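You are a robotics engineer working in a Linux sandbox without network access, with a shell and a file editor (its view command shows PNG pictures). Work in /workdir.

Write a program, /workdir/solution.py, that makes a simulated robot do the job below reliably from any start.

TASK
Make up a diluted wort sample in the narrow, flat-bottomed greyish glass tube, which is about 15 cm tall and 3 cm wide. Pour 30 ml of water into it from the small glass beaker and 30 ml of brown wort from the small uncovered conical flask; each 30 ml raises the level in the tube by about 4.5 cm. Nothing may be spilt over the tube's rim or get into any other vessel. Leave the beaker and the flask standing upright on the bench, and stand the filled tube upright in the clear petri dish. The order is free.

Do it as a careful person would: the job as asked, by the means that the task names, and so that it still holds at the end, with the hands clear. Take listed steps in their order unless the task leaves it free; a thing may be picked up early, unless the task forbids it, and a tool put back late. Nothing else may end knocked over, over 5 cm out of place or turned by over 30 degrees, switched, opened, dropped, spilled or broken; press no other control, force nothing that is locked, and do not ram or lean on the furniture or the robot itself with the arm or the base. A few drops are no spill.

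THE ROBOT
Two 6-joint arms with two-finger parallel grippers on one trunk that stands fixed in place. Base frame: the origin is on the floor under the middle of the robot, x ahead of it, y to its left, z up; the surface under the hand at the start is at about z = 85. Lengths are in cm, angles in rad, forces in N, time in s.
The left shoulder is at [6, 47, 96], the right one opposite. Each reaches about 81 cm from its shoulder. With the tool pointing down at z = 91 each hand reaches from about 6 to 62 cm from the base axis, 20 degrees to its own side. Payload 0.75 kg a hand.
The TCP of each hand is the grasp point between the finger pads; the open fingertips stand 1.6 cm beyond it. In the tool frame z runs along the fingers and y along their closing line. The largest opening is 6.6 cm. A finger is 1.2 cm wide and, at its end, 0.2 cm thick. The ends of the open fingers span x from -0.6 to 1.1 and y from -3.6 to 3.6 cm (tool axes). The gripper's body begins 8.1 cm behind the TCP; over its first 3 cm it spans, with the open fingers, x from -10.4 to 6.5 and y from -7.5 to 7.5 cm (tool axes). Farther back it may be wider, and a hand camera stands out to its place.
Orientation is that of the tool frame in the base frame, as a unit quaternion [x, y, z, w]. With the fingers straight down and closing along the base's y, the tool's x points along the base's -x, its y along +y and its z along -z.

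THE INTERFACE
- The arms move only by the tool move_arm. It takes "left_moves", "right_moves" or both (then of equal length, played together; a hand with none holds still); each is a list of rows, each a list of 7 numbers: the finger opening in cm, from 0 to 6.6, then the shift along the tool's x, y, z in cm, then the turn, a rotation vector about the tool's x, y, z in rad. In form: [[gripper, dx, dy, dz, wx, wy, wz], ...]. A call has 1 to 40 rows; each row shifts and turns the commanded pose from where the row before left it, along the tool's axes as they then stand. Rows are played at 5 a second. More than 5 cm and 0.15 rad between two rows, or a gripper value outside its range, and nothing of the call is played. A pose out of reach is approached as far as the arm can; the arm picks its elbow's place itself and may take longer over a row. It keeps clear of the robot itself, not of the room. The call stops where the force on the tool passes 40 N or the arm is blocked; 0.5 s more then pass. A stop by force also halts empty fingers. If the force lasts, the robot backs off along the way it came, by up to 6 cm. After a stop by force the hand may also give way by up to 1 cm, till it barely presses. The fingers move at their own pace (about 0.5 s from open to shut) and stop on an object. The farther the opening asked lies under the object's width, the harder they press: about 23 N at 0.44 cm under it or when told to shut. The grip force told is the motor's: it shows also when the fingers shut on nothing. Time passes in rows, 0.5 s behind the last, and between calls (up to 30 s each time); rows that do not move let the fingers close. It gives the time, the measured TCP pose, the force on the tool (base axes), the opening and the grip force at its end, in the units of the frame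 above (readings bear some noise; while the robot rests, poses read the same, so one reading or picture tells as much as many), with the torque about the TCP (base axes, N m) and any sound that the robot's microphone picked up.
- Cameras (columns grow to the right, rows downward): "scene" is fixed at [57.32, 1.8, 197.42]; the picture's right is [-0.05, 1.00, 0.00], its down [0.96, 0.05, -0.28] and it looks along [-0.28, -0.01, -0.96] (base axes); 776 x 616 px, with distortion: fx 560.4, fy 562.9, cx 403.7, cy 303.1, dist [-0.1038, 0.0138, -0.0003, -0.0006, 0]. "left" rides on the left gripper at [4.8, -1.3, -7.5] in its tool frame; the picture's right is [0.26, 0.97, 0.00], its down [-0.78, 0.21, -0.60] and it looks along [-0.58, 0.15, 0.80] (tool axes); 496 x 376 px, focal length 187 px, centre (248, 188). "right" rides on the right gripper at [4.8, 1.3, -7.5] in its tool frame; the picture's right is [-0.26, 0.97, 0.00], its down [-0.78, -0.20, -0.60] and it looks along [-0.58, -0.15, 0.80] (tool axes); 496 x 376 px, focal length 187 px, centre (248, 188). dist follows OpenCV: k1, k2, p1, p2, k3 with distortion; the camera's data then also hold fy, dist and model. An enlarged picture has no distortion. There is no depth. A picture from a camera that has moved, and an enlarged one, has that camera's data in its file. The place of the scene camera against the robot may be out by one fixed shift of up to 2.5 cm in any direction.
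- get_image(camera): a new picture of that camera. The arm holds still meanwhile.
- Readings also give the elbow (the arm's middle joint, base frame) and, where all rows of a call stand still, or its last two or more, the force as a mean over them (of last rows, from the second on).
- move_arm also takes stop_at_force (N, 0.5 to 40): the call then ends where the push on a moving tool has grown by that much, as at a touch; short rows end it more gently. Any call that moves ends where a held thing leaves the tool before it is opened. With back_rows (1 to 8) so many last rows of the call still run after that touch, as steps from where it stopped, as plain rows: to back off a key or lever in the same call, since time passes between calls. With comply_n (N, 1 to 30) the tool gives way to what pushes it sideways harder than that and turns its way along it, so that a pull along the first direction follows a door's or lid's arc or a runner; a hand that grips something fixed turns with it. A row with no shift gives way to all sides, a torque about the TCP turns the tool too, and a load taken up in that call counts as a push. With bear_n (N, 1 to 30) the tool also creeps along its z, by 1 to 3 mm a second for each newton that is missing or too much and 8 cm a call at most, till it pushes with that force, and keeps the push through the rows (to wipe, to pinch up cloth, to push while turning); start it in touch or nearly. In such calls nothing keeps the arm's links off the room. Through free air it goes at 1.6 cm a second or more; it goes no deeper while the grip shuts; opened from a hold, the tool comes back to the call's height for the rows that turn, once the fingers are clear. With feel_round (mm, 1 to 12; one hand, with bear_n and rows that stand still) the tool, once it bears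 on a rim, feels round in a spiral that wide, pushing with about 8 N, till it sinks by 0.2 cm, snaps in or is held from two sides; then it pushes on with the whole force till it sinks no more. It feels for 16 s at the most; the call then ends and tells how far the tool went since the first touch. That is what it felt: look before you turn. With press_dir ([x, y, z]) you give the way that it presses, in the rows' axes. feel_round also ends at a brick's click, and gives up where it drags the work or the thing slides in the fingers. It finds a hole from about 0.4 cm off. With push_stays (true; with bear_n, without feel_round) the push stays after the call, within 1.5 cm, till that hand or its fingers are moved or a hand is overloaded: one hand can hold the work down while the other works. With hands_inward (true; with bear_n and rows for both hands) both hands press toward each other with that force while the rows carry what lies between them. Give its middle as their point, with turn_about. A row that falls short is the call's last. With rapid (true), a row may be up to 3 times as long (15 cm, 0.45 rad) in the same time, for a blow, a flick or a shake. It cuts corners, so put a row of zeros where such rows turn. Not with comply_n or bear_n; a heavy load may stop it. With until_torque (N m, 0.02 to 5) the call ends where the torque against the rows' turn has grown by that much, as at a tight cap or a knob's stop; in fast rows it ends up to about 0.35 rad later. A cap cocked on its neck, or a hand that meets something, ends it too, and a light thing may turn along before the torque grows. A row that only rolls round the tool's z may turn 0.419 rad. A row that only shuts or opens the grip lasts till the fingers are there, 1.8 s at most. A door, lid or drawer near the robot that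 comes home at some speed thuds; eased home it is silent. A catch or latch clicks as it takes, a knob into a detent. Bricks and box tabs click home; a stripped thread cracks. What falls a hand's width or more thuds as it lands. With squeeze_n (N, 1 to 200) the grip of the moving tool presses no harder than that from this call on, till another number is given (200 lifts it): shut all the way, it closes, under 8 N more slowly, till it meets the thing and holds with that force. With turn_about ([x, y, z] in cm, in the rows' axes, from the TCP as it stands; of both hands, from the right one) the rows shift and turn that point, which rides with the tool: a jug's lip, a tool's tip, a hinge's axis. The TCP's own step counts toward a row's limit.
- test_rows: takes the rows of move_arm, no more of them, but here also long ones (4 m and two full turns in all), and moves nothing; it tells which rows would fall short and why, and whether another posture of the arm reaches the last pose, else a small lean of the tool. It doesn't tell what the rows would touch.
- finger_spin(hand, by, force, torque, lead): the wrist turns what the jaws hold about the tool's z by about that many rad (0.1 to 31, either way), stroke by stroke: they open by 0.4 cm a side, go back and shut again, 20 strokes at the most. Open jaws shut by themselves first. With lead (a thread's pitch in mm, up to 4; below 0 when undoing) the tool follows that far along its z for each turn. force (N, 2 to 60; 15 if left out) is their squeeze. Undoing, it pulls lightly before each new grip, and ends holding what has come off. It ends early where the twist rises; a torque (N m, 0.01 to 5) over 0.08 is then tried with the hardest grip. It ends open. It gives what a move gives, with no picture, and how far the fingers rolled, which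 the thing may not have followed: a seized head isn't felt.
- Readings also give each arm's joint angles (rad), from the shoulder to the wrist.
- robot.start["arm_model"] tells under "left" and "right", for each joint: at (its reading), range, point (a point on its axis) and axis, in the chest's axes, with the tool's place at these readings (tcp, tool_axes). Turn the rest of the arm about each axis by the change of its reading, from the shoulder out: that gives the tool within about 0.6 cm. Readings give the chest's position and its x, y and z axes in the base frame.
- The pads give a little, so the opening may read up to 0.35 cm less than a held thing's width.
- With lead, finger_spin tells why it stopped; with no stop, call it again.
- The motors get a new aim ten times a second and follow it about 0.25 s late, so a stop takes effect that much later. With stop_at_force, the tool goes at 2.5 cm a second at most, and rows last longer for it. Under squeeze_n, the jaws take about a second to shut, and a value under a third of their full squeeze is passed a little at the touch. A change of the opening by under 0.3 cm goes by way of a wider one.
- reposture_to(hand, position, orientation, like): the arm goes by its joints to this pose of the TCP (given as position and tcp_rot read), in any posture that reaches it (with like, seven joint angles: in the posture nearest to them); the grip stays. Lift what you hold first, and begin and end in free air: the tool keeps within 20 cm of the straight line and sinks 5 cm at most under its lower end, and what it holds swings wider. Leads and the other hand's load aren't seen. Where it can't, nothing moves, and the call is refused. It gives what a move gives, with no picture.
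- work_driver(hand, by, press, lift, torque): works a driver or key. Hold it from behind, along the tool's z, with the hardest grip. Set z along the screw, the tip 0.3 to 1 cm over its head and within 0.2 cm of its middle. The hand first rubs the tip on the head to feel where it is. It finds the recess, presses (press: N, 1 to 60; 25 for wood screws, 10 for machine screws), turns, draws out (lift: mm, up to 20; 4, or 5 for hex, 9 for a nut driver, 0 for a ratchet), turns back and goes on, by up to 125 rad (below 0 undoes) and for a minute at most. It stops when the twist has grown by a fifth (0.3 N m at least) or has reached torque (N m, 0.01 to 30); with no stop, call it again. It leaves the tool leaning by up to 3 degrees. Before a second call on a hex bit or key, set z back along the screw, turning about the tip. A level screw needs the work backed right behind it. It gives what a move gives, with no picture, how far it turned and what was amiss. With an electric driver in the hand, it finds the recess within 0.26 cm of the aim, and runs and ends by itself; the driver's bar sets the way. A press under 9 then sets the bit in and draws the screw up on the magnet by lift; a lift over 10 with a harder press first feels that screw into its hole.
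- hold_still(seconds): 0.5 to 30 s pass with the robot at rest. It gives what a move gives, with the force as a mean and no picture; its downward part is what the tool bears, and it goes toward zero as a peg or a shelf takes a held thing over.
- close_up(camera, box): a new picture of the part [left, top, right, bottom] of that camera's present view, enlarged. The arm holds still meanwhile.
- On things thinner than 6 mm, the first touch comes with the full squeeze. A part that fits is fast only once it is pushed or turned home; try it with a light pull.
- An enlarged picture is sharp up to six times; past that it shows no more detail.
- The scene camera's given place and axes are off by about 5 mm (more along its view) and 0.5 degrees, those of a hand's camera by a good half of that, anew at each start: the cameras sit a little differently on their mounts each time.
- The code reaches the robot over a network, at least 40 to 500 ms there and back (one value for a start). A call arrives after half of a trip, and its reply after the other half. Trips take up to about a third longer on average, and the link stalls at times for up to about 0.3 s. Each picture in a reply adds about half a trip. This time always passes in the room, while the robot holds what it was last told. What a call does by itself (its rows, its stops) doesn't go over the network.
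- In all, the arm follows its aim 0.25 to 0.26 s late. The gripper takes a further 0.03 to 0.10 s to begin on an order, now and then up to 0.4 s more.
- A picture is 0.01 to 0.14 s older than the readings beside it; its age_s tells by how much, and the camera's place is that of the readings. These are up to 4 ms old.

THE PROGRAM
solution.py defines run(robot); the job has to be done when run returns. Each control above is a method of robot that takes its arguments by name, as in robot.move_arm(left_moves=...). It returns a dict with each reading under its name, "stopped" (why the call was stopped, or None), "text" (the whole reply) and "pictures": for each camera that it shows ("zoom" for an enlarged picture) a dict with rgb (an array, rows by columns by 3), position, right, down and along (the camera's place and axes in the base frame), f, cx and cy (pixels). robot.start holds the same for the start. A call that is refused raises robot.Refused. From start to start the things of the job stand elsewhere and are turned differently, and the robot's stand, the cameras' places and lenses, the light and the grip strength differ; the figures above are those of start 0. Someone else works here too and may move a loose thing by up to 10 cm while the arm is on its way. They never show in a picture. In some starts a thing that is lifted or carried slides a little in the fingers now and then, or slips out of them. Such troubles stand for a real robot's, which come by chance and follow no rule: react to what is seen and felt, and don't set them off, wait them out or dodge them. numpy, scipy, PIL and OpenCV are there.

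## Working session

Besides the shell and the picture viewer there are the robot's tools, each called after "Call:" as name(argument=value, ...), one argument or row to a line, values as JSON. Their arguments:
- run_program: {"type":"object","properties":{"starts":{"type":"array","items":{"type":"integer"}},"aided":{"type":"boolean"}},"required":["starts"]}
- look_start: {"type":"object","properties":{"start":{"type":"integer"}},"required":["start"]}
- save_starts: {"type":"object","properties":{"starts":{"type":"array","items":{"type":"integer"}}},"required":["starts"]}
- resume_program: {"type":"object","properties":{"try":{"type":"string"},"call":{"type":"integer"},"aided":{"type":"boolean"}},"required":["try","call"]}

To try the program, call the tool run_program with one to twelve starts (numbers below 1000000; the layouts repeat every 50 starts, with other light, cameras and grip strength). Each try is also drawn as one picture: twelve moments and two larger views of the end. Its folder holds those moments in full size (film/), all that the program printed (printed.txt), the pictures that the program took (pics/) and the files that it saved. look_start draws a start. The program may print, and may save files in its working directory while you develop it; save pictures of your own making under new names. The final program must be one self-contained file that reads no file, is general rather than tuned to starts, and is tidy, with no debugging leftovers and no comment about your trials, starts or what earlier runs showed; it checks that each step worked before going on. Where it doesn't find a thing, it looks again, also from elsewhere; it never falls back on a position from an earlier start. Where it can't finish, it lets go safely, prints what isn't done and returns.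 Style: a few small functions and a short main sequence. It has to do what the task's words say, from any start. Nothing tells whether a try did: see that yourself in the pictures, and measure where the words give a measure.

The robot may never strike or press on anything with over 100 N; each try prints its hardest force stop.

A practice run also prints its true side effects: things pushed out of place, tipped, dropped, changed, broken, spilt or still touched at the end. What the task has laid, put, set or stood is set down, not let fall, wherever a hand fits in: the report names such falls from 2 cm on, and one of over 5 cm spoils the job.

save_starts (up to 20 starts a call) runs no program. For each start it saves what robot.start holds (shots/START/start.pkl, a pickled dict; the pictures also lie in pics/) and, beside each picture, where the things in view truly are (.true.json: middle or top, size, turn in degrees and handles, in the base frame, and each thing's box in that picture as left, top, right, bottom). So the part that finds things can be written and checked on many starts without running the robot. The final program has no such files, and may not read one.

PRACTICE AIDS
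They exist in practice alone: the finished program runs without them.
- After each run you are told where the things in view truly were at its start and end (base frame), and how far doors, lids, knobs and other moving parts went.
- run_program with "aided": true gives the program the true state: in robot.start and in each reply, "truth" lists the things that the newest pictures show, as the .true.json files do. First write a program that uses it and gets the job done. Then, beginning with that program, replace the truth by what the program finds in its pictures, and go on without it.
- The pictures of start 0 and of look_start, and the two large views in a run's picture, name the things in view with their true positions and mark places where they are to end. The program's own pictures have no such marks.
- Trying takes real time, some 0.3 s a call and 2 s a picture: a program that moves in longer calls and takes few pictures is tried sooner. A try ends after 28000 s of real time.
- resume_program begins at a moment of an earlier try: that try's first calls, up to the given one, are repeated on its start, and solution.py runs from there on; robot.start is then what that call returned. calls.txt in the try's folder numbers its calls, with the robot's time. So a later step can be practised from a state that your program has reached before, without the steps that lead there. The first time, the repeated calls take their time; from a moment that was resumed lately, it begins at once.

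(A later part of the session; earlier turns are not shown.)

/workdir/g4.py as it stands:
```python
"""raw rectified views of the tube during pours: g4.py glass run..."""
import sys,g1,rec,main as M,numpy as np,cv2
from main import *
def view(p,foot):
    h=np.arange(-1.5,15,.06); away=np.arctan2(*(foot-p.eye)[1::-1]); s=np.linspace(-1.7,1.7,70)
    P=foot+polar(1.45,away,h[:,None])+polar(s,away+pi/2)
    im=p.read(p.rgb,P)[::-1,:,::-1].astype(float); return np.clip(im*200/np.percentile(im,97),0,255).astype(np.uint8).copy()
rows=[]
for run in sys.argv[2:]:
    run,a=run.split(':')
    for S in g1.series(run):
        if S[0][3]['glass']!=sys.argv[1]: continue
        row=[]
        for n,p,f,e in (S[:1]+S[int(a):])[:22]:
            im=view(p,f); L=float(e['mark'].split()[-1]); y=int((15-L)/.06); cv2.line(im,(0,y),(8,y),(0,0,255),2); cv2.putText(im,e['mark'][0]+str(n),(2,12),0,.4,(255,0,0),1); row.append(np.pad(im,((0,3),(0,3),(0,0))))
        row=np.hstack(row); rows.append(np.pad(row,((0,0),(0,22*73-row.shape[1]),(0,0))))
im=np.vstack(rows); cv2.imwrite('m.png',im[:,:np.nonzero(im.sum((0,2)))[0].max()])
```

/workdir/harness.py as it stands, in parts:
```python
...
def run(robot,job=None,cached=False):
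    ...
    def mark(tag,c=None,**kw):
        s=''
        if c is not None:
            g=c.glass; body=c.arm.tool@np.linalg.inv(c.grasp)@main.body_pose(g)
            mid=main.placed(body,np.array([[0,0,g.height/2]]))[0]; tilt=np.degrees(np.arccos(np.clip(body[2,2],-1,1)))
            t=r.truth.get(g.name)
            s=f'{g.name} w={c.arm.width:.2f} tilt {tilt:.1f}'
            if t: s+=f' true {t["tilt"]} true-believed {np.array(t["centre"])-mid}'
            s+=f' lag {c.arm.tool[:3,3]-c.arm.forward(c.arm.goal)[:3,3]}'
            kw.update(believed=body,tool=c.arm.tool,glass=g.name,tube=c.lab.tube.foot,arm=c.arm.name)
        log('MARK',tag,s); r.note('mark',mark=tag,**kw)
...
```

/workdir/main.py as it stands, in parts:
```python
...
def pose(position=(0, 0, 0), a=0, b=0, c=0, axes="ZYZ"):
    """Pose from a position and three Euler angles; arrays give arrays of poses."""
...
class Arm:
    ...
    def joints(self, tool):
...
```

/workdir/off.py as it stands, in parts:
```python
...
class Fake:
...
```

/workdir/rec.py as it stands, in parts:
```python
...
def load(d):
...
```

View /workdir/m.png

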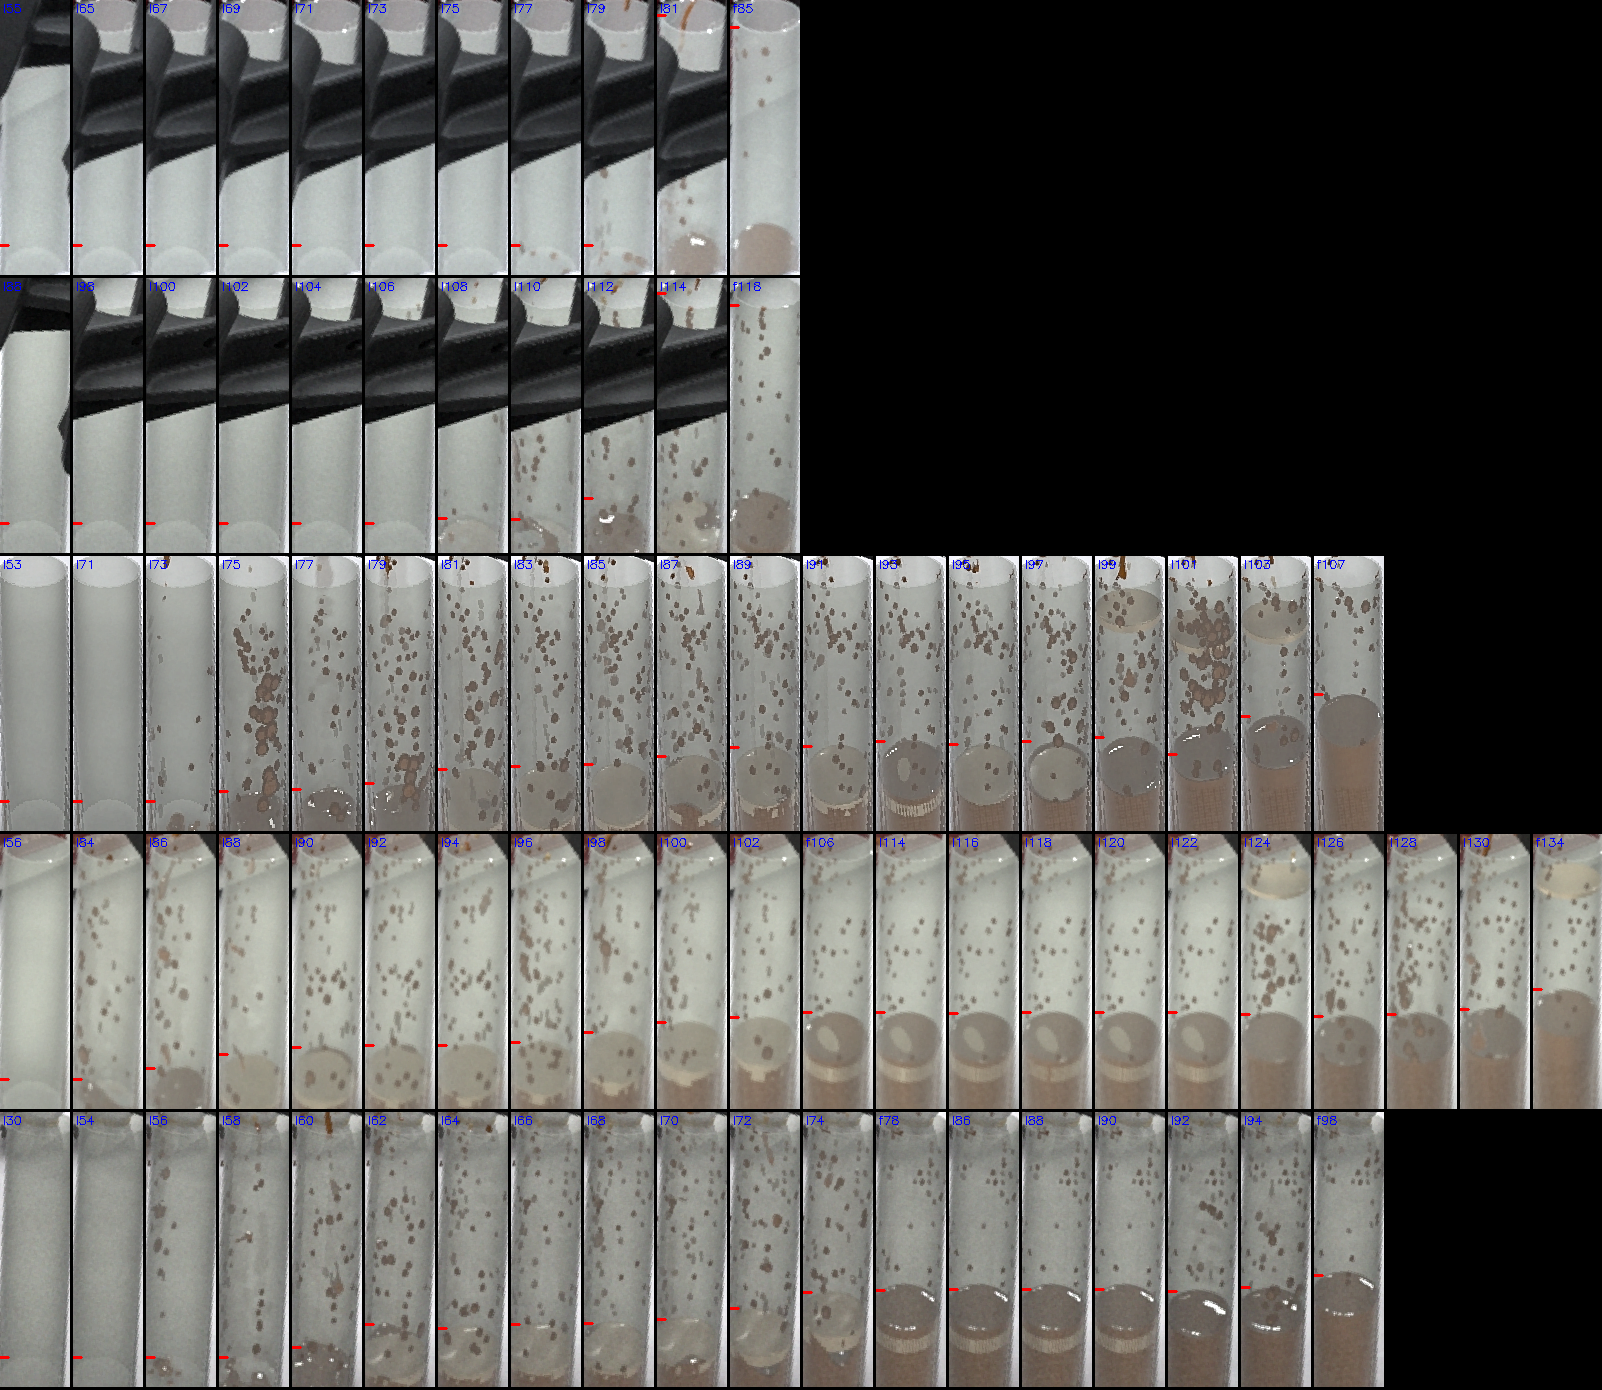

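```bash
cd /workdir && for s in 2 5 10 13 14 30 32 1; do echo "== $s"; grep -E "plan|watch|station" runs/017_start$s/log.txt | head -8 | sed 's/  */ /g' | cut -c1-150; done; python3 g4.py beaker 017_start13:4 017_start2:8 017_start30:4 017_start5:7 017_start32:5
```

```text
== 2
#7 t=8 station beaker [38.07 8.24 85. ] 0.95 [0.39]
#7 t=8 plan beaker left -1 [ 1.44 6.2 0.54 11.4 16.89] -0.06 [1.02 2.52 1.02 2.17 1.08 1.76]
#32 t=54 station tube [39.26 21.28 85. ] 1.17 [1.04]
#32 t=54 plan flask left 1 [ 0.32 -0.39 -1.64 8.93 14.84] -0.78 [2.22 0.27 1.45 0.6 1.45 1.08 2.56 1.35]
#34 t=70 watch [-0.38 26.59 28.38 1. ] 0.56
#152 t=199 plan beaker left -1 [ 1.57 0.28 1.92 4.71 10.15] -0.2 [2.77 2.02 0.95 1.45 1.4 1.45 0.95 1.54]
#152 t=199 plan beaker left -1 [1.61 0.28 1.97 4. 7.4 ] -0.19 [2.66 2.1 0.98 1.29 1.41 1.29 0.94 1.44]
#153 t=216 watch [ 1.48 25.16 26.68 0.87] 0.62
== 5
#7 t=8 station beaker [ 47.12 -20.4 85. ] 1.17 [0.19]
#7 t=8 plan beaker right 1 [ 1.45 5.8 -0.33 6.09 17. ] -0.08 [0.98 4.12 0.98 3.24 1.47 3.24]
#31 t=50 station tube [41.33 -6.17 85. ] 1.16 [-1.34]
#31 t=50 plan tube left -1 [ 0.53 1.28 -0.05 17. 14.29] -0.02 [1.61 2.94 1.41 2.85 1.41 2.36]
#58 t=95 plan flask left 1 [ 0.23 -1.55 -0.06 16.89 17. ] -0.0 [1.11 1.58 1.35 1.8 1.35 2.71 1.17 2.21]
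#59 t=107 watch [ 0.45 21.3 26.59 1.01] 0.64
#159 t=208 plan beaker right -1 [ 1.54 4.36 -0.81 6.54 4.22] -0.14 [1.55 1.24 0.98 0.96 0.98 4.58 1.49 4.91]
#159 t=208 plan beaker right -1 [ 1.55 4.36 -0.84 6.77 4. ] -0.13 [1.53 1.23 0.99 0.99 1. 4.49 1.65 4.94]
== 10
#7 t=9 station beaker [42.65 11.87 85. ] 0.88 [-0.59]
#7 t=9 plan beaker left -1 [ 1.19 6.68 0.31 4.59 14.55] -0.23 [0.98 1.67 0.98 1.53 2.52 2.07]
#33 t=62 station tube [40.2 23.03 85. ] 0.91 [0.67]
#33 t=62 plan flask left 1 [ 0.21 -1.34 -0.01 17. 17. ] -0.14 [1.52 1.28 2.8 1.28 2.68 0.98 2.63 0.63]
#34 t=77 watch [-1.09 27.56 31.7 0.84] 0.23
#101 t=171 plan beaker left -1 [1.29 0.14 1.84 8.11 4. ] -0.38 [2.75 1.65 0.86 1.16 1.29 1.53 0.83 0.87]
#101 t=171 plan beaker left -1 [1.3 0.14 1.85 5.33 4.4 ] -0.38 [2.84 1.65 0.93 1.16 1.16 1.52 0.81 0.87]
#102 t=188 watch [ 2. 27.66 33.28 0.81] 0.07
== 13
#7 t=9 station tube [ 46.68 -10.6 85. ] 1.08 [-0.19]
#7 t=9 plan tube right -1 [ 0.53 2.83 0.06 16.95 13.72] -0.02 [1.24 0.96 1.71 2.04 2.2 1.33]
#29 t=58 plan flask left 1 [ 0.17 -1.35 -0.49 14.54 7.34] -0.21 [2.37 1.4 1.99 1. 1.19 0.95 0.96 0.64]
#30 t=74 watch [ 0.5 21.35 27.07 1.01] 0.68
#125 t=206 plan beaker right 1 [1.47 3.63 0.68 5.68 4.11] -0.39 [1.42 0.71 0.99 0.77 1.02 1.72 1.04 2.48]
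#125 t=206 plan beaker right 1 [1.46 3.63 0.68 5.75 4.04] -0.39 [1.38 0.71 0.97 0.77 1.06 1.72 1.02 2.48]
#127 t=227 watch [-1.86 24.58 30.64 0.99] 0.46
#203 t=331 plan tube right -1 [ 0.65 1.65 0.15 16.12 16.8 ] -0.01 [2.47 0.97 1.35 2.25 1.01 2.56]
== 14
#7 t=8 station beaker [37.86 6.66 85. ] 0.8 [-1.2]
#7 t=8 plan beaker left -1 [ 1. 6.64 0.6 4. 16.98] -0.73 [0.6 1.26 0.6 1.26 1.98 0.95]
#43 t=66 station tube [40.83 19.4 85. ] 1.17 [0.79]
#43 t=66 plan tube left -1 [ 0.57 1.87 -0.02 17. 16.96] -0.0 [2.51 1.06 2.78 2.03 2.48 1.25]
#65 t=110 plan flask left 1 [ 0.23 -1.09 -0.01 17. 17. ] -0.0 [1.95 1.22 1.82 1. 1.82 1.17 1.68 1.17]
#66 t=124 watch [-1.08 27.92 31.91 0.88] 0.23
#135 t=211 plan beaker left 1 [ 1.31 4.99 -0.88 17. 15.12] -0.1 [1.43 1.14 0.95 0.97 2.18 1.2 2.04 1.41]
#135 t=211 plan beaker left 1 [ 1.31 4.99 -0.86 17. 14.83] -0.1 [1.42 1.14 0.97 0.94 2.17 1.23 1.99 1.38]
== 30
#7 t=9 station tube [38.88 4.43 85. ] 1.17 [1.01]
#7 t=9 plan flask left 1 [ 0.3 -0.62 -1.62 15. 7.24] -0.35 [2.53 0.75 0.94 0.56 0.94 1.23 1.73 1.53]
#8 t=25 watch [ 0.63 24.86 26.76 0.94] 0.69
#115 t=173 plan beaker left -1 [ 1.96 3.37 -0.77 14.22 15.46] -1.36 [ 0.95 -0.07 0.91 0.86 1.43 1.87 1. 2.01]
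#115 t=173 station beaker [37.69 7.68 85. ] 0.92 [0.58]
#115 t=173 plan beaker left -1 [ 1.46 0.97 -0.22 10.38 14.79] -0.06 [1.03 1.01 1.03 1.67 1.04 1.77]
#145 t=230 plan beaker left 1 [ 1.48 3.23 0.12 10.87 17. ] -0.04 [1. 1.2 1. 1.08 2.02 0.98 2.35 1.39]
#146 t=245 watch [ 0.85 27.95 28.68 1.09] 0.69
== 32
#7 t=8 station tube [35.7 -0.32 85. ] 0.98 [-1.3]
#7 t=8 plan tube left -1 [ 0.58 1.55 0. 17. 17. ] -0.0 [2.35 2.52 1.52 2.04 1.52 1.48]
#35 t=56 plan flask left 1 [ 0.24 -0.79 -0.44 17. 17. ] -0.01 [2.48 1.05 1.14 1.05 1.14 2.44 1.01 1.51]
#36 t=69 watch [-0.49 26.71 28.14 1.04] 0.61
#128 t=169 plan beaker right 1 [ 1. 4.96 1.33 17. 12.47] -1.45 [2.43 0.04 0.97 0.78 0.97 6.14 0.95 4.69]
#128 t=169 station beaker [ 41.81 -26.19 85. ] 1.2 [0.82]
#128 t=169 plan beaker right -1 [ 1.55 7.36 0.82 15.29 16.98] -0.03 [1.02 1.86 1.02 2.02 1.87 2.08]
#154 t=219 plan beaker right -1 [ 1.38 5.76 3.6 13.32 4.02] -0.22 [0.83 3.44 0.95 1.17 1.26 4.13 2.35 4.63]
== 1
#7 t=9 station tube [ 47.88 -10.78 85. ] 0.97 [-0.71]
#7 t=9 plan tube right -1 [ 0.56 2.89 0.01 6.21 16.87] -0.06 [1.74 1. 1.74 1.71 2.33 1.36]
#31 t=64 plan flask left 1 [ 0.23 -1.93 -0.18 17. 16.85] -0.14 [1.01 2.57 1.02 2. 1.02 0.99 1.44 0.63]
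#32 t=78 watch [ 0.71 21.14 28.06 1. ] 0.81
#140 t=235 plan beaker right -1 [ 1. 2.95 -0.21 17. 14.92] -0.99 [2.39 0.2 1. 0.89 1. 4.69 1.63 4.74]
#140 t=235 station beaker [ 47.04 -28.83 85. ] 1.18 [-0.83]
#140 t=235 plan beaker right -1 [ 1.51 2.2 -0.03 12.76 16.96] -0.03 [1.05 0.98 1.05 1.04 1.77 2.16]
#165 t=293 plan beaker right -1 [ 1.43 2.93 0.07 16.92 4. ] -0.09 [1.49 2.43 0.97 1.17 0.97 4.01 2.2 4.3 ]
```

View /workdir/m.png

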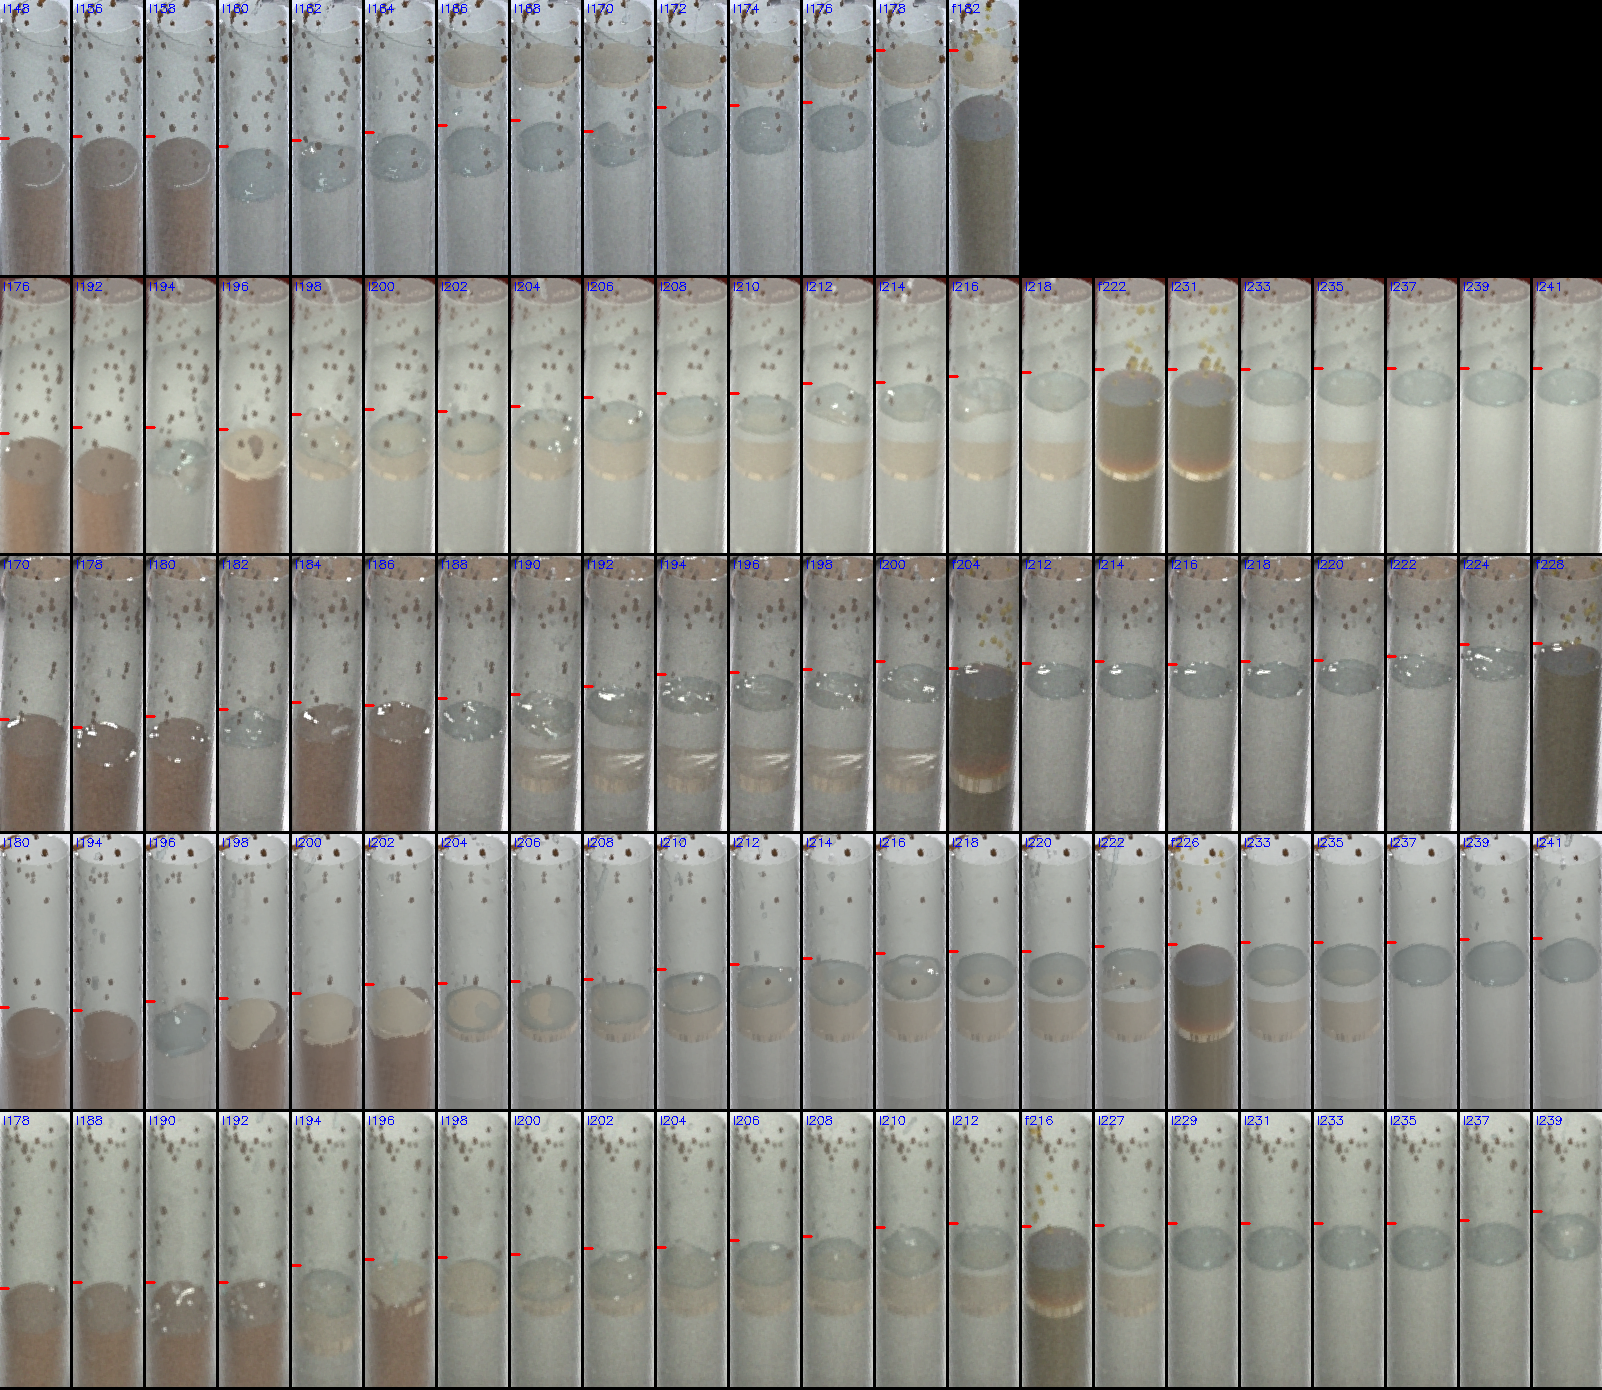

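```bash
cd /workdir && cat > j2.py <<'E'
import sys,rec,numpy as np,main as M,off,cam
from scipy.spatial.transform import Rotation as R
lab=M.Lab(off.Fake(cam.load(0)[0]))
def T(r,a):
    X=M.pose(r[a+'_position']); X[:3,:3]=R.from_quat(r[a+'_tcp_rot']).as_matrix(); return X
def series(run):
    E=rec.load('runs/'+run); cmd={}; out=[]
    for e in E:
        if 'read' in e:
            rd=e['read']
        if e['call']=='move_arm':
            for a in('left','right'):
                if a not in cmd: cmd[a]=M.pose((30.07,47 if a=='left' else -47,115.81),0,np.pi+.007)
                for row in e['kw'].get(a+'_moves',[]):
                    S=M.pose(row[1:4]); S[:3,:3]=R.from_rotvec(row[4:]).as_matrix(); cmd[a]=cmd[a]@S
        if e['call']=='mark' and 'level' in e['mark']:
            arm=lab.arms[e['arm']=='right']; qc=arm.joints(cmd[arm.name]); q=arm.joints(T(rd,arm.name))
            out.append((e['glass'],rd['clock'],np.degrees(qc),np.degrees(q),e['mark'],np.degrees(np.arccos(e['believed'][2,2])),e['truth'].get(e['glass'],{}).get('tilt')))
    return out
if __name__=='__main__':
    S=[s for s in series(sys.argv[1]) if s[0]==sys.argv[2]][1:int(sys.argv[3])]
    for s in S: print('%.1f'%s[1],s[2]-S[0][3],s[3]-S[0][3],'%.1f'%s[5],s[6],s[4][-5:])
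E
python3 j2.py 017_start13 flask 26 | sed 's/  */ /g'; python3 j2.py 017_start1 beaker 20 | sed 's/  */ /g'
```

```text
116.2 [-0.24 -0.67 0.35 0.63 0.3 0.78] [0. 0. 0. 0. 0. 0.] 78.1 78 0.30
118.1 [-0.31 -0.26 0.14 0.71 0.44 1.32] [-0.01 0.71 0.02 0.14 0.15 0.67] 79.4 80 0.30
120.0 [-0.38 -0.25 -0.21 0.74 0.51 1.72] [-0.09 0.75 0.01 0.24 0.26 0.95] 79.8 80 0.30
121.9 [-0.4 -0.24 -0.64 0.75 0.52 2.22] [-0.12 0.79 -0.57 0.07 0.37 1.68] 80.0 80 0.30
123.7 [-0.41 -0.23 -0.19 0.89 0.48 2.53] [-0.23 0.81 -0.56 0.29 0.53 2.01] 80.5 81 0.30
125.6 [-0.35 -0.21 0.12 0.96 0.27 2.9 ] [-0.24 0.95 -0.2 0.51 0.4 2.1 ] 81.1 81 0.30
127.4 [-0.27 -0.4 -0.26 0.88 0.26 3.47] [-0.21 0.83 0.03 0.72 0.19 2.61] 81.8 82 0.30
129.2 [-0.24 -0.19 -1.01 0.61 0.53 4. ] [-0.2 0.83 -0.01 0.68 0.18 2.89] 82.0 82 0.30
131.1 [-0.22 -0.11 -1.34 0.49 0.69 4.62] [-0.2 0.85 -0.77 0.53 0.55 3.62] 82.1 82 0.30
133.0 [-0.21 -0.02 -1.06 0.68 0.61 5.05] [-0.2 0.94 -0.91 0.34 0.59 4.62] 82.9 83 0.30
134.8 [-0.21 0.05 -0.65 1.07 0.51 5.14] [-0.16 0.97 -0.9 0.32 0.49 4.65] 83.0 83 0.90
136.6 [-0.23 0.08 -0.18 1.29 0.51 4.94] [-0.15 1.03 -0.82 0.66 0.44 4.72] 83.3 83 1.00
138.4 [-0.28 0.11 -0.08 1.38 0.63 5.34] [-0.16 1.12 -0.68 0.76 0.46 4.93] 83.8 84 1.35
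140.3 [-0.31 -0.07 -0.1 1.37 0.7 5.32] [-0.15 1.2 -0.73 0.68 0.49 5.11] 83.9 84 2.20
142.1 [-0.36 -0.5 -0.02 1.42 0.71 5.08] [-0.16 1.27 -0.76 0.96 0.56 4.95] 84.0 84 2.35
144.0 [-0.41 -0.97 -0.08 1.29 0.72 5.62] [-0.2 1.4 -0.89 1.03 0.74 5.15] 84.2 84 2.50
145.8 [-0.43 -1.71 -0.05 1.18 0.54 6.17] [-0.18 1.2 -0.54 1.17 0.58 5.71] 85.0 85 3.00
147.6 [-0.45 -1.89 -0.49 0.8 0.54 6.21] [-0.19 1.15 -0.69 0.63 0.61 6.11] 84.9 85 3.50
149.5 [-0.46 -1.93 -0.69 1.16 0.5 5.78] [-0.2 1.08 -0.82 0.53 0.42 5.93] 84.5 84 3.60
151.3 [-0.48 -1.56 -0.82 1.59 0.73 6.33] [-0.24 0.97 -0.78 0.67 0.44 6.22] 84.8 85 3.90
153.3 [-0.46 -0.93 -0.96 1.77 0.82 6.3 ] [-0.25 0.99 -0.77 1.7 0.49 5.57] 84.8 85 3.70
155.2 [-0.45 -0.15 -1.26 0.91 0.92 7.12] [-0.25 0.97 -1.13 0.57 0.74 6.64] 84.9 85 3.85
157.2 [-0.44 0.25 -1.07 1.72 0.84 7.53] [-0.24 1.28 -1.17 1.06 0.73 7.23] 86.0 86 4.10
159.1 [-0.45 0.27 -0.89 1.85 0.81 7.85] [-0.25 1.32 -1.23 1.17 0.76 7.3 ] 86.1 86 3.10
160.9 [-0.46 0.3 -0.72 1.93 0.77 8.38] [-0.3 1.38 -1.34 1.29 0.96 8.11] 86.9 87 5.35
344.1 [-38.27 -26.32 42.08 -41.07 -39.89 29.49] [0. 0. 0. 0. 0. 0.] 63.3 63 5.30
346.1 [-38.06 -26.39 42.66 -51.89 -38.99 40.13] [ 0.25 -0.16 0.42 -1.38 0.09 1.07] 64.1 64 5.30
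348.1 [-37.86 -26.4 43.35 -61.64 -37.91 49.7 ] [ 0.59 -0.09 0.82 -3.65 0.35 3.09] 65.4 65 5.30
350.3 [-37.81 -26.47 44.04 -68.88 -37.1 56.62] [ 0.62 -0.15 1.61 -5.55 -0.05 4.45] 66.4 66 5.30
352.3 [-37.61 -26.73 44.77 -72.04 -36.11 59.71] [ 1. -0.24 2.3 -6.63 0.07 5.65] 66.8 66 5.30
354.3 [-37.51 -26.96 45.37 -75.7 -34.97 63.19] [ 1.31 -0.42 3.06 -8.12 0.25 6.92] 67.5 67 5.05
356.4 [-37.44 -27.13 45.88 -79.23 -33.79 66.58] [ 1.58 -0.43 3.13 -9.66 0.55 7.78] 68.6 68 5.40
358.4 [-37.46 -27.23 46.58 -83.3 -32.57 70.6 ] [ 1.6 -0.83 4.21 -11.35 0.47 9.25] 69.4 69 6.05
360.4 [-37.2 -26.82 46.65 -83.55 -32.12 71. ] [ 1.65 -0.92 4.36 -11.84 0.39 9.91] 69.7 69 6.50
362.4 [-36.82 -26.14 46.57 -82.56 -31.71 70.08] [ 1.63 -0.95 4.4 -12.35 0.2 10.69] 70.0 70 6.75
364.5 [-36.5 -25.71 47.43 -83.21 -30. 70.19] [ 1.93 -0.91 4.36 -12.73 0.73 10.68] 70.3 70 7.10
366.5 [-36.39 -25.16 47.67 -84.31 -29.43 71.08] [ 1.95 -0.95 5.27 -13.77 0.76 11.77] 70.6 70 7.10
368.5 [-36.13 -25.14 48.06 -85.53 -28.31 72.2 ] [ 2. -0.97 5.38 -14.21 0.6 12. ] 70.9 71 7.30
370.5 [-35.85 -25.29 48.72 -87.18 -26.69 73.82] [ 2.42 -0.93 5.79 -16.68 1.1 13.79] 72.5 72 7.65
372.5 [-35.92 -25.32 48.71 -87.2 -26.91 74.06] [ 2.43 -0.9 5.83 -16.74 1.1 13.88] 72.5 72 8.35
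374.6 [-36.04 -25.45 48.65 -87.14 -27.28 74.28] [ 2.44 -0.88 5.85 -16.69 1.12 14.07] 72.4 72 8.35
376.6 [-36.08 -26.08 49.13 -88.8 -26.3 75.73] [ 2.76 -0.86 6.16 -18.03 1.37 15.45] 73.1 73 8.35
378.6 [-36.34 -26.81 49.59 -90.56 -25.56 77.32] [ 2.82 -0.96 6.71 -19.22 1.48 16.37] 73.8 73 8.70
380.6 [-36.47 -27.13 49.65 -90.89 -25.58 77.59] [ 2.88 -0.98 6.93 -20.18 1.63 16.96] 74.4 74 9.05
```

```bash
cd /workdir && grep -v 'MARK ~' runs/017_start5/log.txt | sed -n '/^#26[0-9]/,$p' | sed 's/MARK //; s/true-believed//; s/array//g; s/  */ /g' | grep -v -e 'fit flask' -e 'fit beaker' | cut -c1-140 | head -50; cat show.py
```

```text
#263 t=320 fit dish [69.97 7.48 85. ] 0.82
#264 t=320 fit tube [41.59 -6.21 85. ] 0.49
#264 t=320 survey [('flask', ([ 0.96, -1.01])), ('beaker', ([ 0.47, -0.88])), ('dish', ([ 0.47, -1.22])), ('tube', ([ 0.59, -0.91]))]
#264 t=320 plan tube left -1 [ 0.17 1.01 0.43 12.99 4.19] -1.04 [1.73 2.47 0.76 0.51 0.76 0.36]
#268 t=338 hover tube w=6.60 tilt 0.2 true 0 [-0.64 0.81 -4.94] lag [ 0.06 0.09 -0.06]
#270 t=338 fit tube [41.56 -6.07 85. ] 0.42
#271 t=340 before grip tube w=6.60 tilt 0.2 true 0 [-0.62 0.85 -0.11] lag [0.01 0.05 0.11]
#273 t=342 gripped tube w=2.67 tilt 0.2 true 1 [-0.65 0.95 0.09] lag [ 0.03 0.06 -0.09]
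#274 t=345 move_arm TEXT ['stopped in row 10 (left hand): the held thing left the tool; the commanded pose is now the measured one'] stopped
#278 t=357 MISHAP stopped in row 10 (left hand): the held thing left the tool; the commanded pose is now the measured one
#282 t=357 fit dish [69.96 7.49 85. ] 0.82
#283 t=357 fit tube [42.87 -6.46 85. ] 0.5
#283 t=357 survey [('flask', ([ 0.99, -1. ])), ('beaker', ([ 0.47, -0.9 ])), ('dish', ([ 0.46, -1.21])), ('tube', ([ 0.57, -0.86]))]
#283 t=357 plan tube left -1 [ 0.17 1.52 -0.11 11.75 5.48] -1.02 [1.17 2.08 0.75 0.59 0.75 0.31]
#286 t=375 hover tube w=6.55 tilt 0.3 true 0 [-0.54 0.75 -5.06] lag [-0.04 0.08 0.06]
#288 t=375 fit tube [42.87 -6.47 85. ] 0.49
#289 t=377 before grip tube w=6.55 tilt 0.1 true 0 [-0.5 0.81 0.13] lag [-0.06 0.05 -0.13]
#291 t=379 gripped tube w=2.75 tilt 0.4 true 0 [-0.61 0.74 0.23] lag [ 0.02 -0. -0.23]
#292 t=382 lifted tube w=2.75 tilt 0.9 true 1 [-0.85 0.65 0.2 ] lag [ 0.22 -0.05 -1.06]
#295 t=386 fit dish [69.88 7.42 85. ] 0.27
#297 t=386 fit dish [69.35 7.52 84.68] 0.0
#304 t=396 held tube w=2.62 tilt 0.3 true 1 [-0.82 0.71 0.19] lag [ 0.07 -0.03 0.01]
#305 t=398 down tube w=2.62 tilt 0.7 true 2 [-0.73 0.7 0.19] lag [-0.18 0.09 0.81]
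#308 t=403 released tube w=6.60 tilt 0.6 true 0 [-0.45 0.6 -0.09] lag [-0.16 0.08 0.59]
#312 t=415 MISHAP the dish is not seen where it was
#316 t=415 fit dish [69.97 7.48 85. ] 0.82
#317 t=415 fit tube [42.85 -6.66 85. ] 0.5
#317 t=415 survey [('flask', ([ 0.94, -1.04])), ('beaker', ([ 0.48, -0.91])), ('dish', ([ 0.47, -1.22])), ('tube', ([ 0.55, -0.86]))]
#317 t=415 plan tube left 1 [ 0.17 -1.75 0.03 13.99 4.29] -1.07 [1.64 2.05 0.84 0.49 0.84 0.31]
#320 t=432 hover tube w=6.60 tilt 0.4 true 0 [-0.51 0.79 -4.88] lag [-0.04 0.04 -0.12]
#322 t=432 fit tube [42.85 -6.64 85. ] 0.48
#323 t=434 before grip tube w=6.60 tilt 0.0 true 0 [-0.6 0.93 -0.09] lag [ 0.04 -0.07 0.09]
#325 t=436 gripped tube w=2.75 tilt 0.3 true 0 [-0.66 0.82 0.12] lag [ 0.08 0.13 -0.12]
#326 t=439 lifted tube w=2.75 tilt 0.7 true 1 [-0.94 0.63 0.12] lag [ 0.09 -0.03 -1.11]
#328 t=444 held tube w=2.75 tilt 0.1 true 1 [-0.93 0.94 0.42] lag [0.06 0.08 0.08]
#329 t=447 down tube w=2.75 tilt 0.2 true 1 [-0.89 0.99 0.42] lag [0.12 0.16 0.08]
#332 t=451 released tube w=6.60 tilt 0.4 true 0 [-0.98 0.85 0.62] lag [ 0.08 0.15 -0.12]
#340 t=466 fit dish [69.95 7.47 85. ] 0.67
#341 t=466 fit tube [69.83 7.23 85. ] 0.41
#341 t=466 survey [('flask', ([ 0.99, -1. ])), ('beaker', ([ 0.46, -0.88])), ('dish', ([ 0.45, -1.23])), ('tube', ([ 0.73, -1.27]))]
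#341 t=466 END cpu 46 {'beaker': ([46.5, -19.8, 89.8], 0), 'tube': ([69.1, 8.5, 92.9], 0), 'flask': ([46.2, 33.2, 92.1], 0), 'dish': ([69.5,
"""show.py rundir cols width n1 n2 ... : montage of the pictures of those calls (hand pictures turned upright)"""
import sys,cv2,rec,numpy as np
E=rec.load('runs/'+sys.argv[1]); P={e['n']:e for e in E if e.get('pics')}
ims=[]
for n in map(int,sys.argv[4:]):
    n=min(P,key=lambda k:abs(k-n)); e=P[n]; im=cv2.imread(e['file'])
    if e['kw']['camera']!='scene': im=im[::-1,::-1].copy()
    cv2.putText(im,str(n),(5,25),0,.8,(0,0,255),2); ims.append(im)
rec.sheet(ims,int(sys.argv[2]),int(sys.argv[3]))
```

```bash
cd /workdir && grep -H MOVED runs/*/log.txt | cut -c1-200 | head -20; grep -H MISHAP runs/01[5-7]*/log.txt | grep -v "too little" | cut -c1-140 | head -40
```

```text
runs/016_start1/log.txt:#332 t=645 MISHAP the right hand fell short
runs/016_start10/log.txt:#48 t=161 MISHAP row 1 steps farther than a row can; nothing moved
runs/016_start10/log.txt:#56 t=179 MISHAP row 1 steps farther than a row can; nothing moved
runs/016_start10/log.txt:#64 t=198 MISHAP row 1 steps farther than a row can; nothing moved
runs/016_start10/log.txt:#72 t=212 MISHAP row 1 steps farther than a row can; nothing moved
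runs/016_start13/log.txt:#119 t=338 MISHAP the tube has been moved
runs/016_start13/log.txt:#139 t=374 MISHAP the left hand fell short
runs/016_start13/log.txt:#182 t=471 MISHAP the tube has been moved
runs/016_start13/log.txt:#225 t=567 MISHAP the tube has been moved
runs/016_start14/log.txt:#64 t=204 MISHAP row 1 steps farther than a row can; nothing moved
runs/016_start14/log.txt:#72 t=221 MISHAP row 1 steps farther than a row can; nothing moved
runs/016_start14/log.txt:#80 t=238 MISHAP row 1 steps farther than a row can; nothing moved
runs/016_start14/log.txt:#88 t=256 MISHAP row 1 steps farther than a row can; nothing moved
runs/016_start17/log.txt:#95 t=256 MISHAP stopped in row 11 (left hand): the held thing left the tool; the commanded pose is now the measure
runs/016_start17/log.txt:#280 t=513 MISHAP the left hand fell short
runs/016_start2/log.txt:#58 t=189 MISHAP row 1 steps farther than a row can; nothing moved
runs/016_start2/log.txt:#66 t=204 MISHAP row 1 steps farther than a row can; nothing moved
runs/016_start2/log.txt:#74 t=220 MISHAP row 1 steps farther than a row can; nothing moved
runs/016_start2/log.txt:#82 t=235 MISHAP row 1 steps farther than a row can; nothing moved
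runs/016_start30/log.txt:#172 t=375 MISHAP stopped in row 6 (left hand): the force on the tool passed its limit at 40 N (the readings are fr
runs/016_start30/log.txt:#199 t=428 MISHAP stopped in row 7 (left hand): the force on the tool passed its limit at 41 N (the readings are fr
runs/016_start30/log.txt:#226 t=482 MISHAP stopped in row 7 (left hand): the force on the tool passed its limit at 43 N (the readings are fr
runs/016_start30/log.txt:#253 t=536 MISHAP stopped in row 5 (left hand): the force on the tool passed its limit at 44 N (the readings are fr
runs/016_start32/log.txt:#165 t=319 MISHAP row 1 steps farther than a row can; nothing moved
runs/016_start32/log.txt:#175 t=344 MISHAP row 1 steps farther than a row can; nothing moved
runs/016_start32/log.txt:#184 t=364 MISHAP row 1 steps farther than a row can; nothing moved
runs/016_start32/log.txt:#193 t=381 MISHAP row 1 steps farther than a row can; nothing moved
runs/016_start5/log.txt:#57 t=173 MISHAP row 1 steps farther than a row can; nothing moved
runs/016_start5/log.txt:#66 t=191 MISHAP row 1 steps farther than a row can; nothing moved
runs/016_start5/log.txt:#74 t=208 MISHAP row 1 steps farther than a row can; nothing moved
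runs/016_start5/log.txt:#82 t=222 MISHAP row 1 steps farther than a row can; nothing moved
runs/017_start5/log.txt:#278 t=357 MISHAP stopped in row 10 (left hand): the held thing left the tool; the commanded pose is now the measure
runs/017_start5/log.txt:#312 t=415 MISHAP the dish is not seen where it was
```

```bash
cd /workdir && cat > mv.py <<'E'
"""things that changed place while no hand was near them"""
import sys,glob,rec,numpy as np
n=0
for d in sorted(glob.glob('runs/'+sys.argv[1])):
    try: E=rec.load(d)
    except Exception: continue
    n+=1; last={}; near={}
    for e in E:
        if 'read' not in e: continue
        for k,t in e['truth'].items():
            c=np.array(t['centre']); dist=min(np.linalg.norm(np.array(e['read'][a+'_position'])-x) for a in('left','right') for x in (c,last.get(k,c)))
            if dist<12: near[k]=e['n']
            if k in last and np.linalg.norm(c-last[k])>.5 and e['n']-near.get(k,-99)>8: print(d,e['n'],k,last[k],c,near.get(k))
            last[k]=c
print(n,'runs')
E
python3 mv.py '*' | tail -20; grep -B4 -A1 "fell short" runs/016_start1/log.txt runs/016_start17/log.txt | cut -c1-420
```

```text
runs/015_start4 7 tube [39.2  6.6 92.5] [47.6 10.3 86.6] None
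41 runs
runs/016_start1/log.txt-#326 t=628 MARK ~ tube w=3.00 tilt 0.7 true 2 true-believed [ 0.16 -0.25 -0.01] lag [0.09 0.15 0.91]
runs/016_start1/log.txt-#326 t=628 MARK down tube w=3.00 tilt 0.7 true 2 true-believed [ 0.16 -0.25 -0.01] lag [0.09 0.15 0.91]
runs/016_start1/log.txt-#329 t=633 MARK released tube w=6.59 tilt 0.2 true 0 true-believed [0.29 0.14 0.91] lag [-0.1   0.11 -0.01]
runs/016_start1/log.txt-#332 t=645 move_arm TEXT ["right hand out of reach, approached as far as the arm can: row 36 (row 36: the arm can't take that pose from this posture; short by 2.4 cm and 0.017 rad)"] None
runs/016_start1/log.txt:#332 t=645 MISHAP the right hand fell short
runs/016_start1/log.txt-#334 t=645 fit flask [45.88 17.61 85.  ] 0.79
--
runs/016_start17/log.txt-#274 t=498 MARK ~ beaker w=0.30 tilt 0.2 true 0 true-believed [-0.11  0.08  0.58] lag [-0.09 -0.09  0.06]
runs/016_start17/log.txt-#274 t=498 MARK down beaker w=0.30 tilt 0.2 true 0 true-believed [-0.11  0.08  0.58] lag [-0.09 -0.09  0.06]
runs/016_start17/log.txt-#277 t=503 MARK released beaker w=6.59 tilt 0.2 true 0 true-believed [-0.07  0.13  0.73] lag [-0.12 -0.15 -0.19]
runs/016_start17/log.txt-#280 t=513 move_arm TEXT ["left hand out of reach, approached as far as the arm can: row 28 (row 28: the arm can't take that pose from this posture; short by 2.2 cm and 0.035 rad)"] None
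runs/016_start17/log.txt:#280 t=513 MISHAP the left hand fell short
runs/016_start17/log.txt-#282 t=513 fit flask [46.67 24.76 85.  ] 0.7
```

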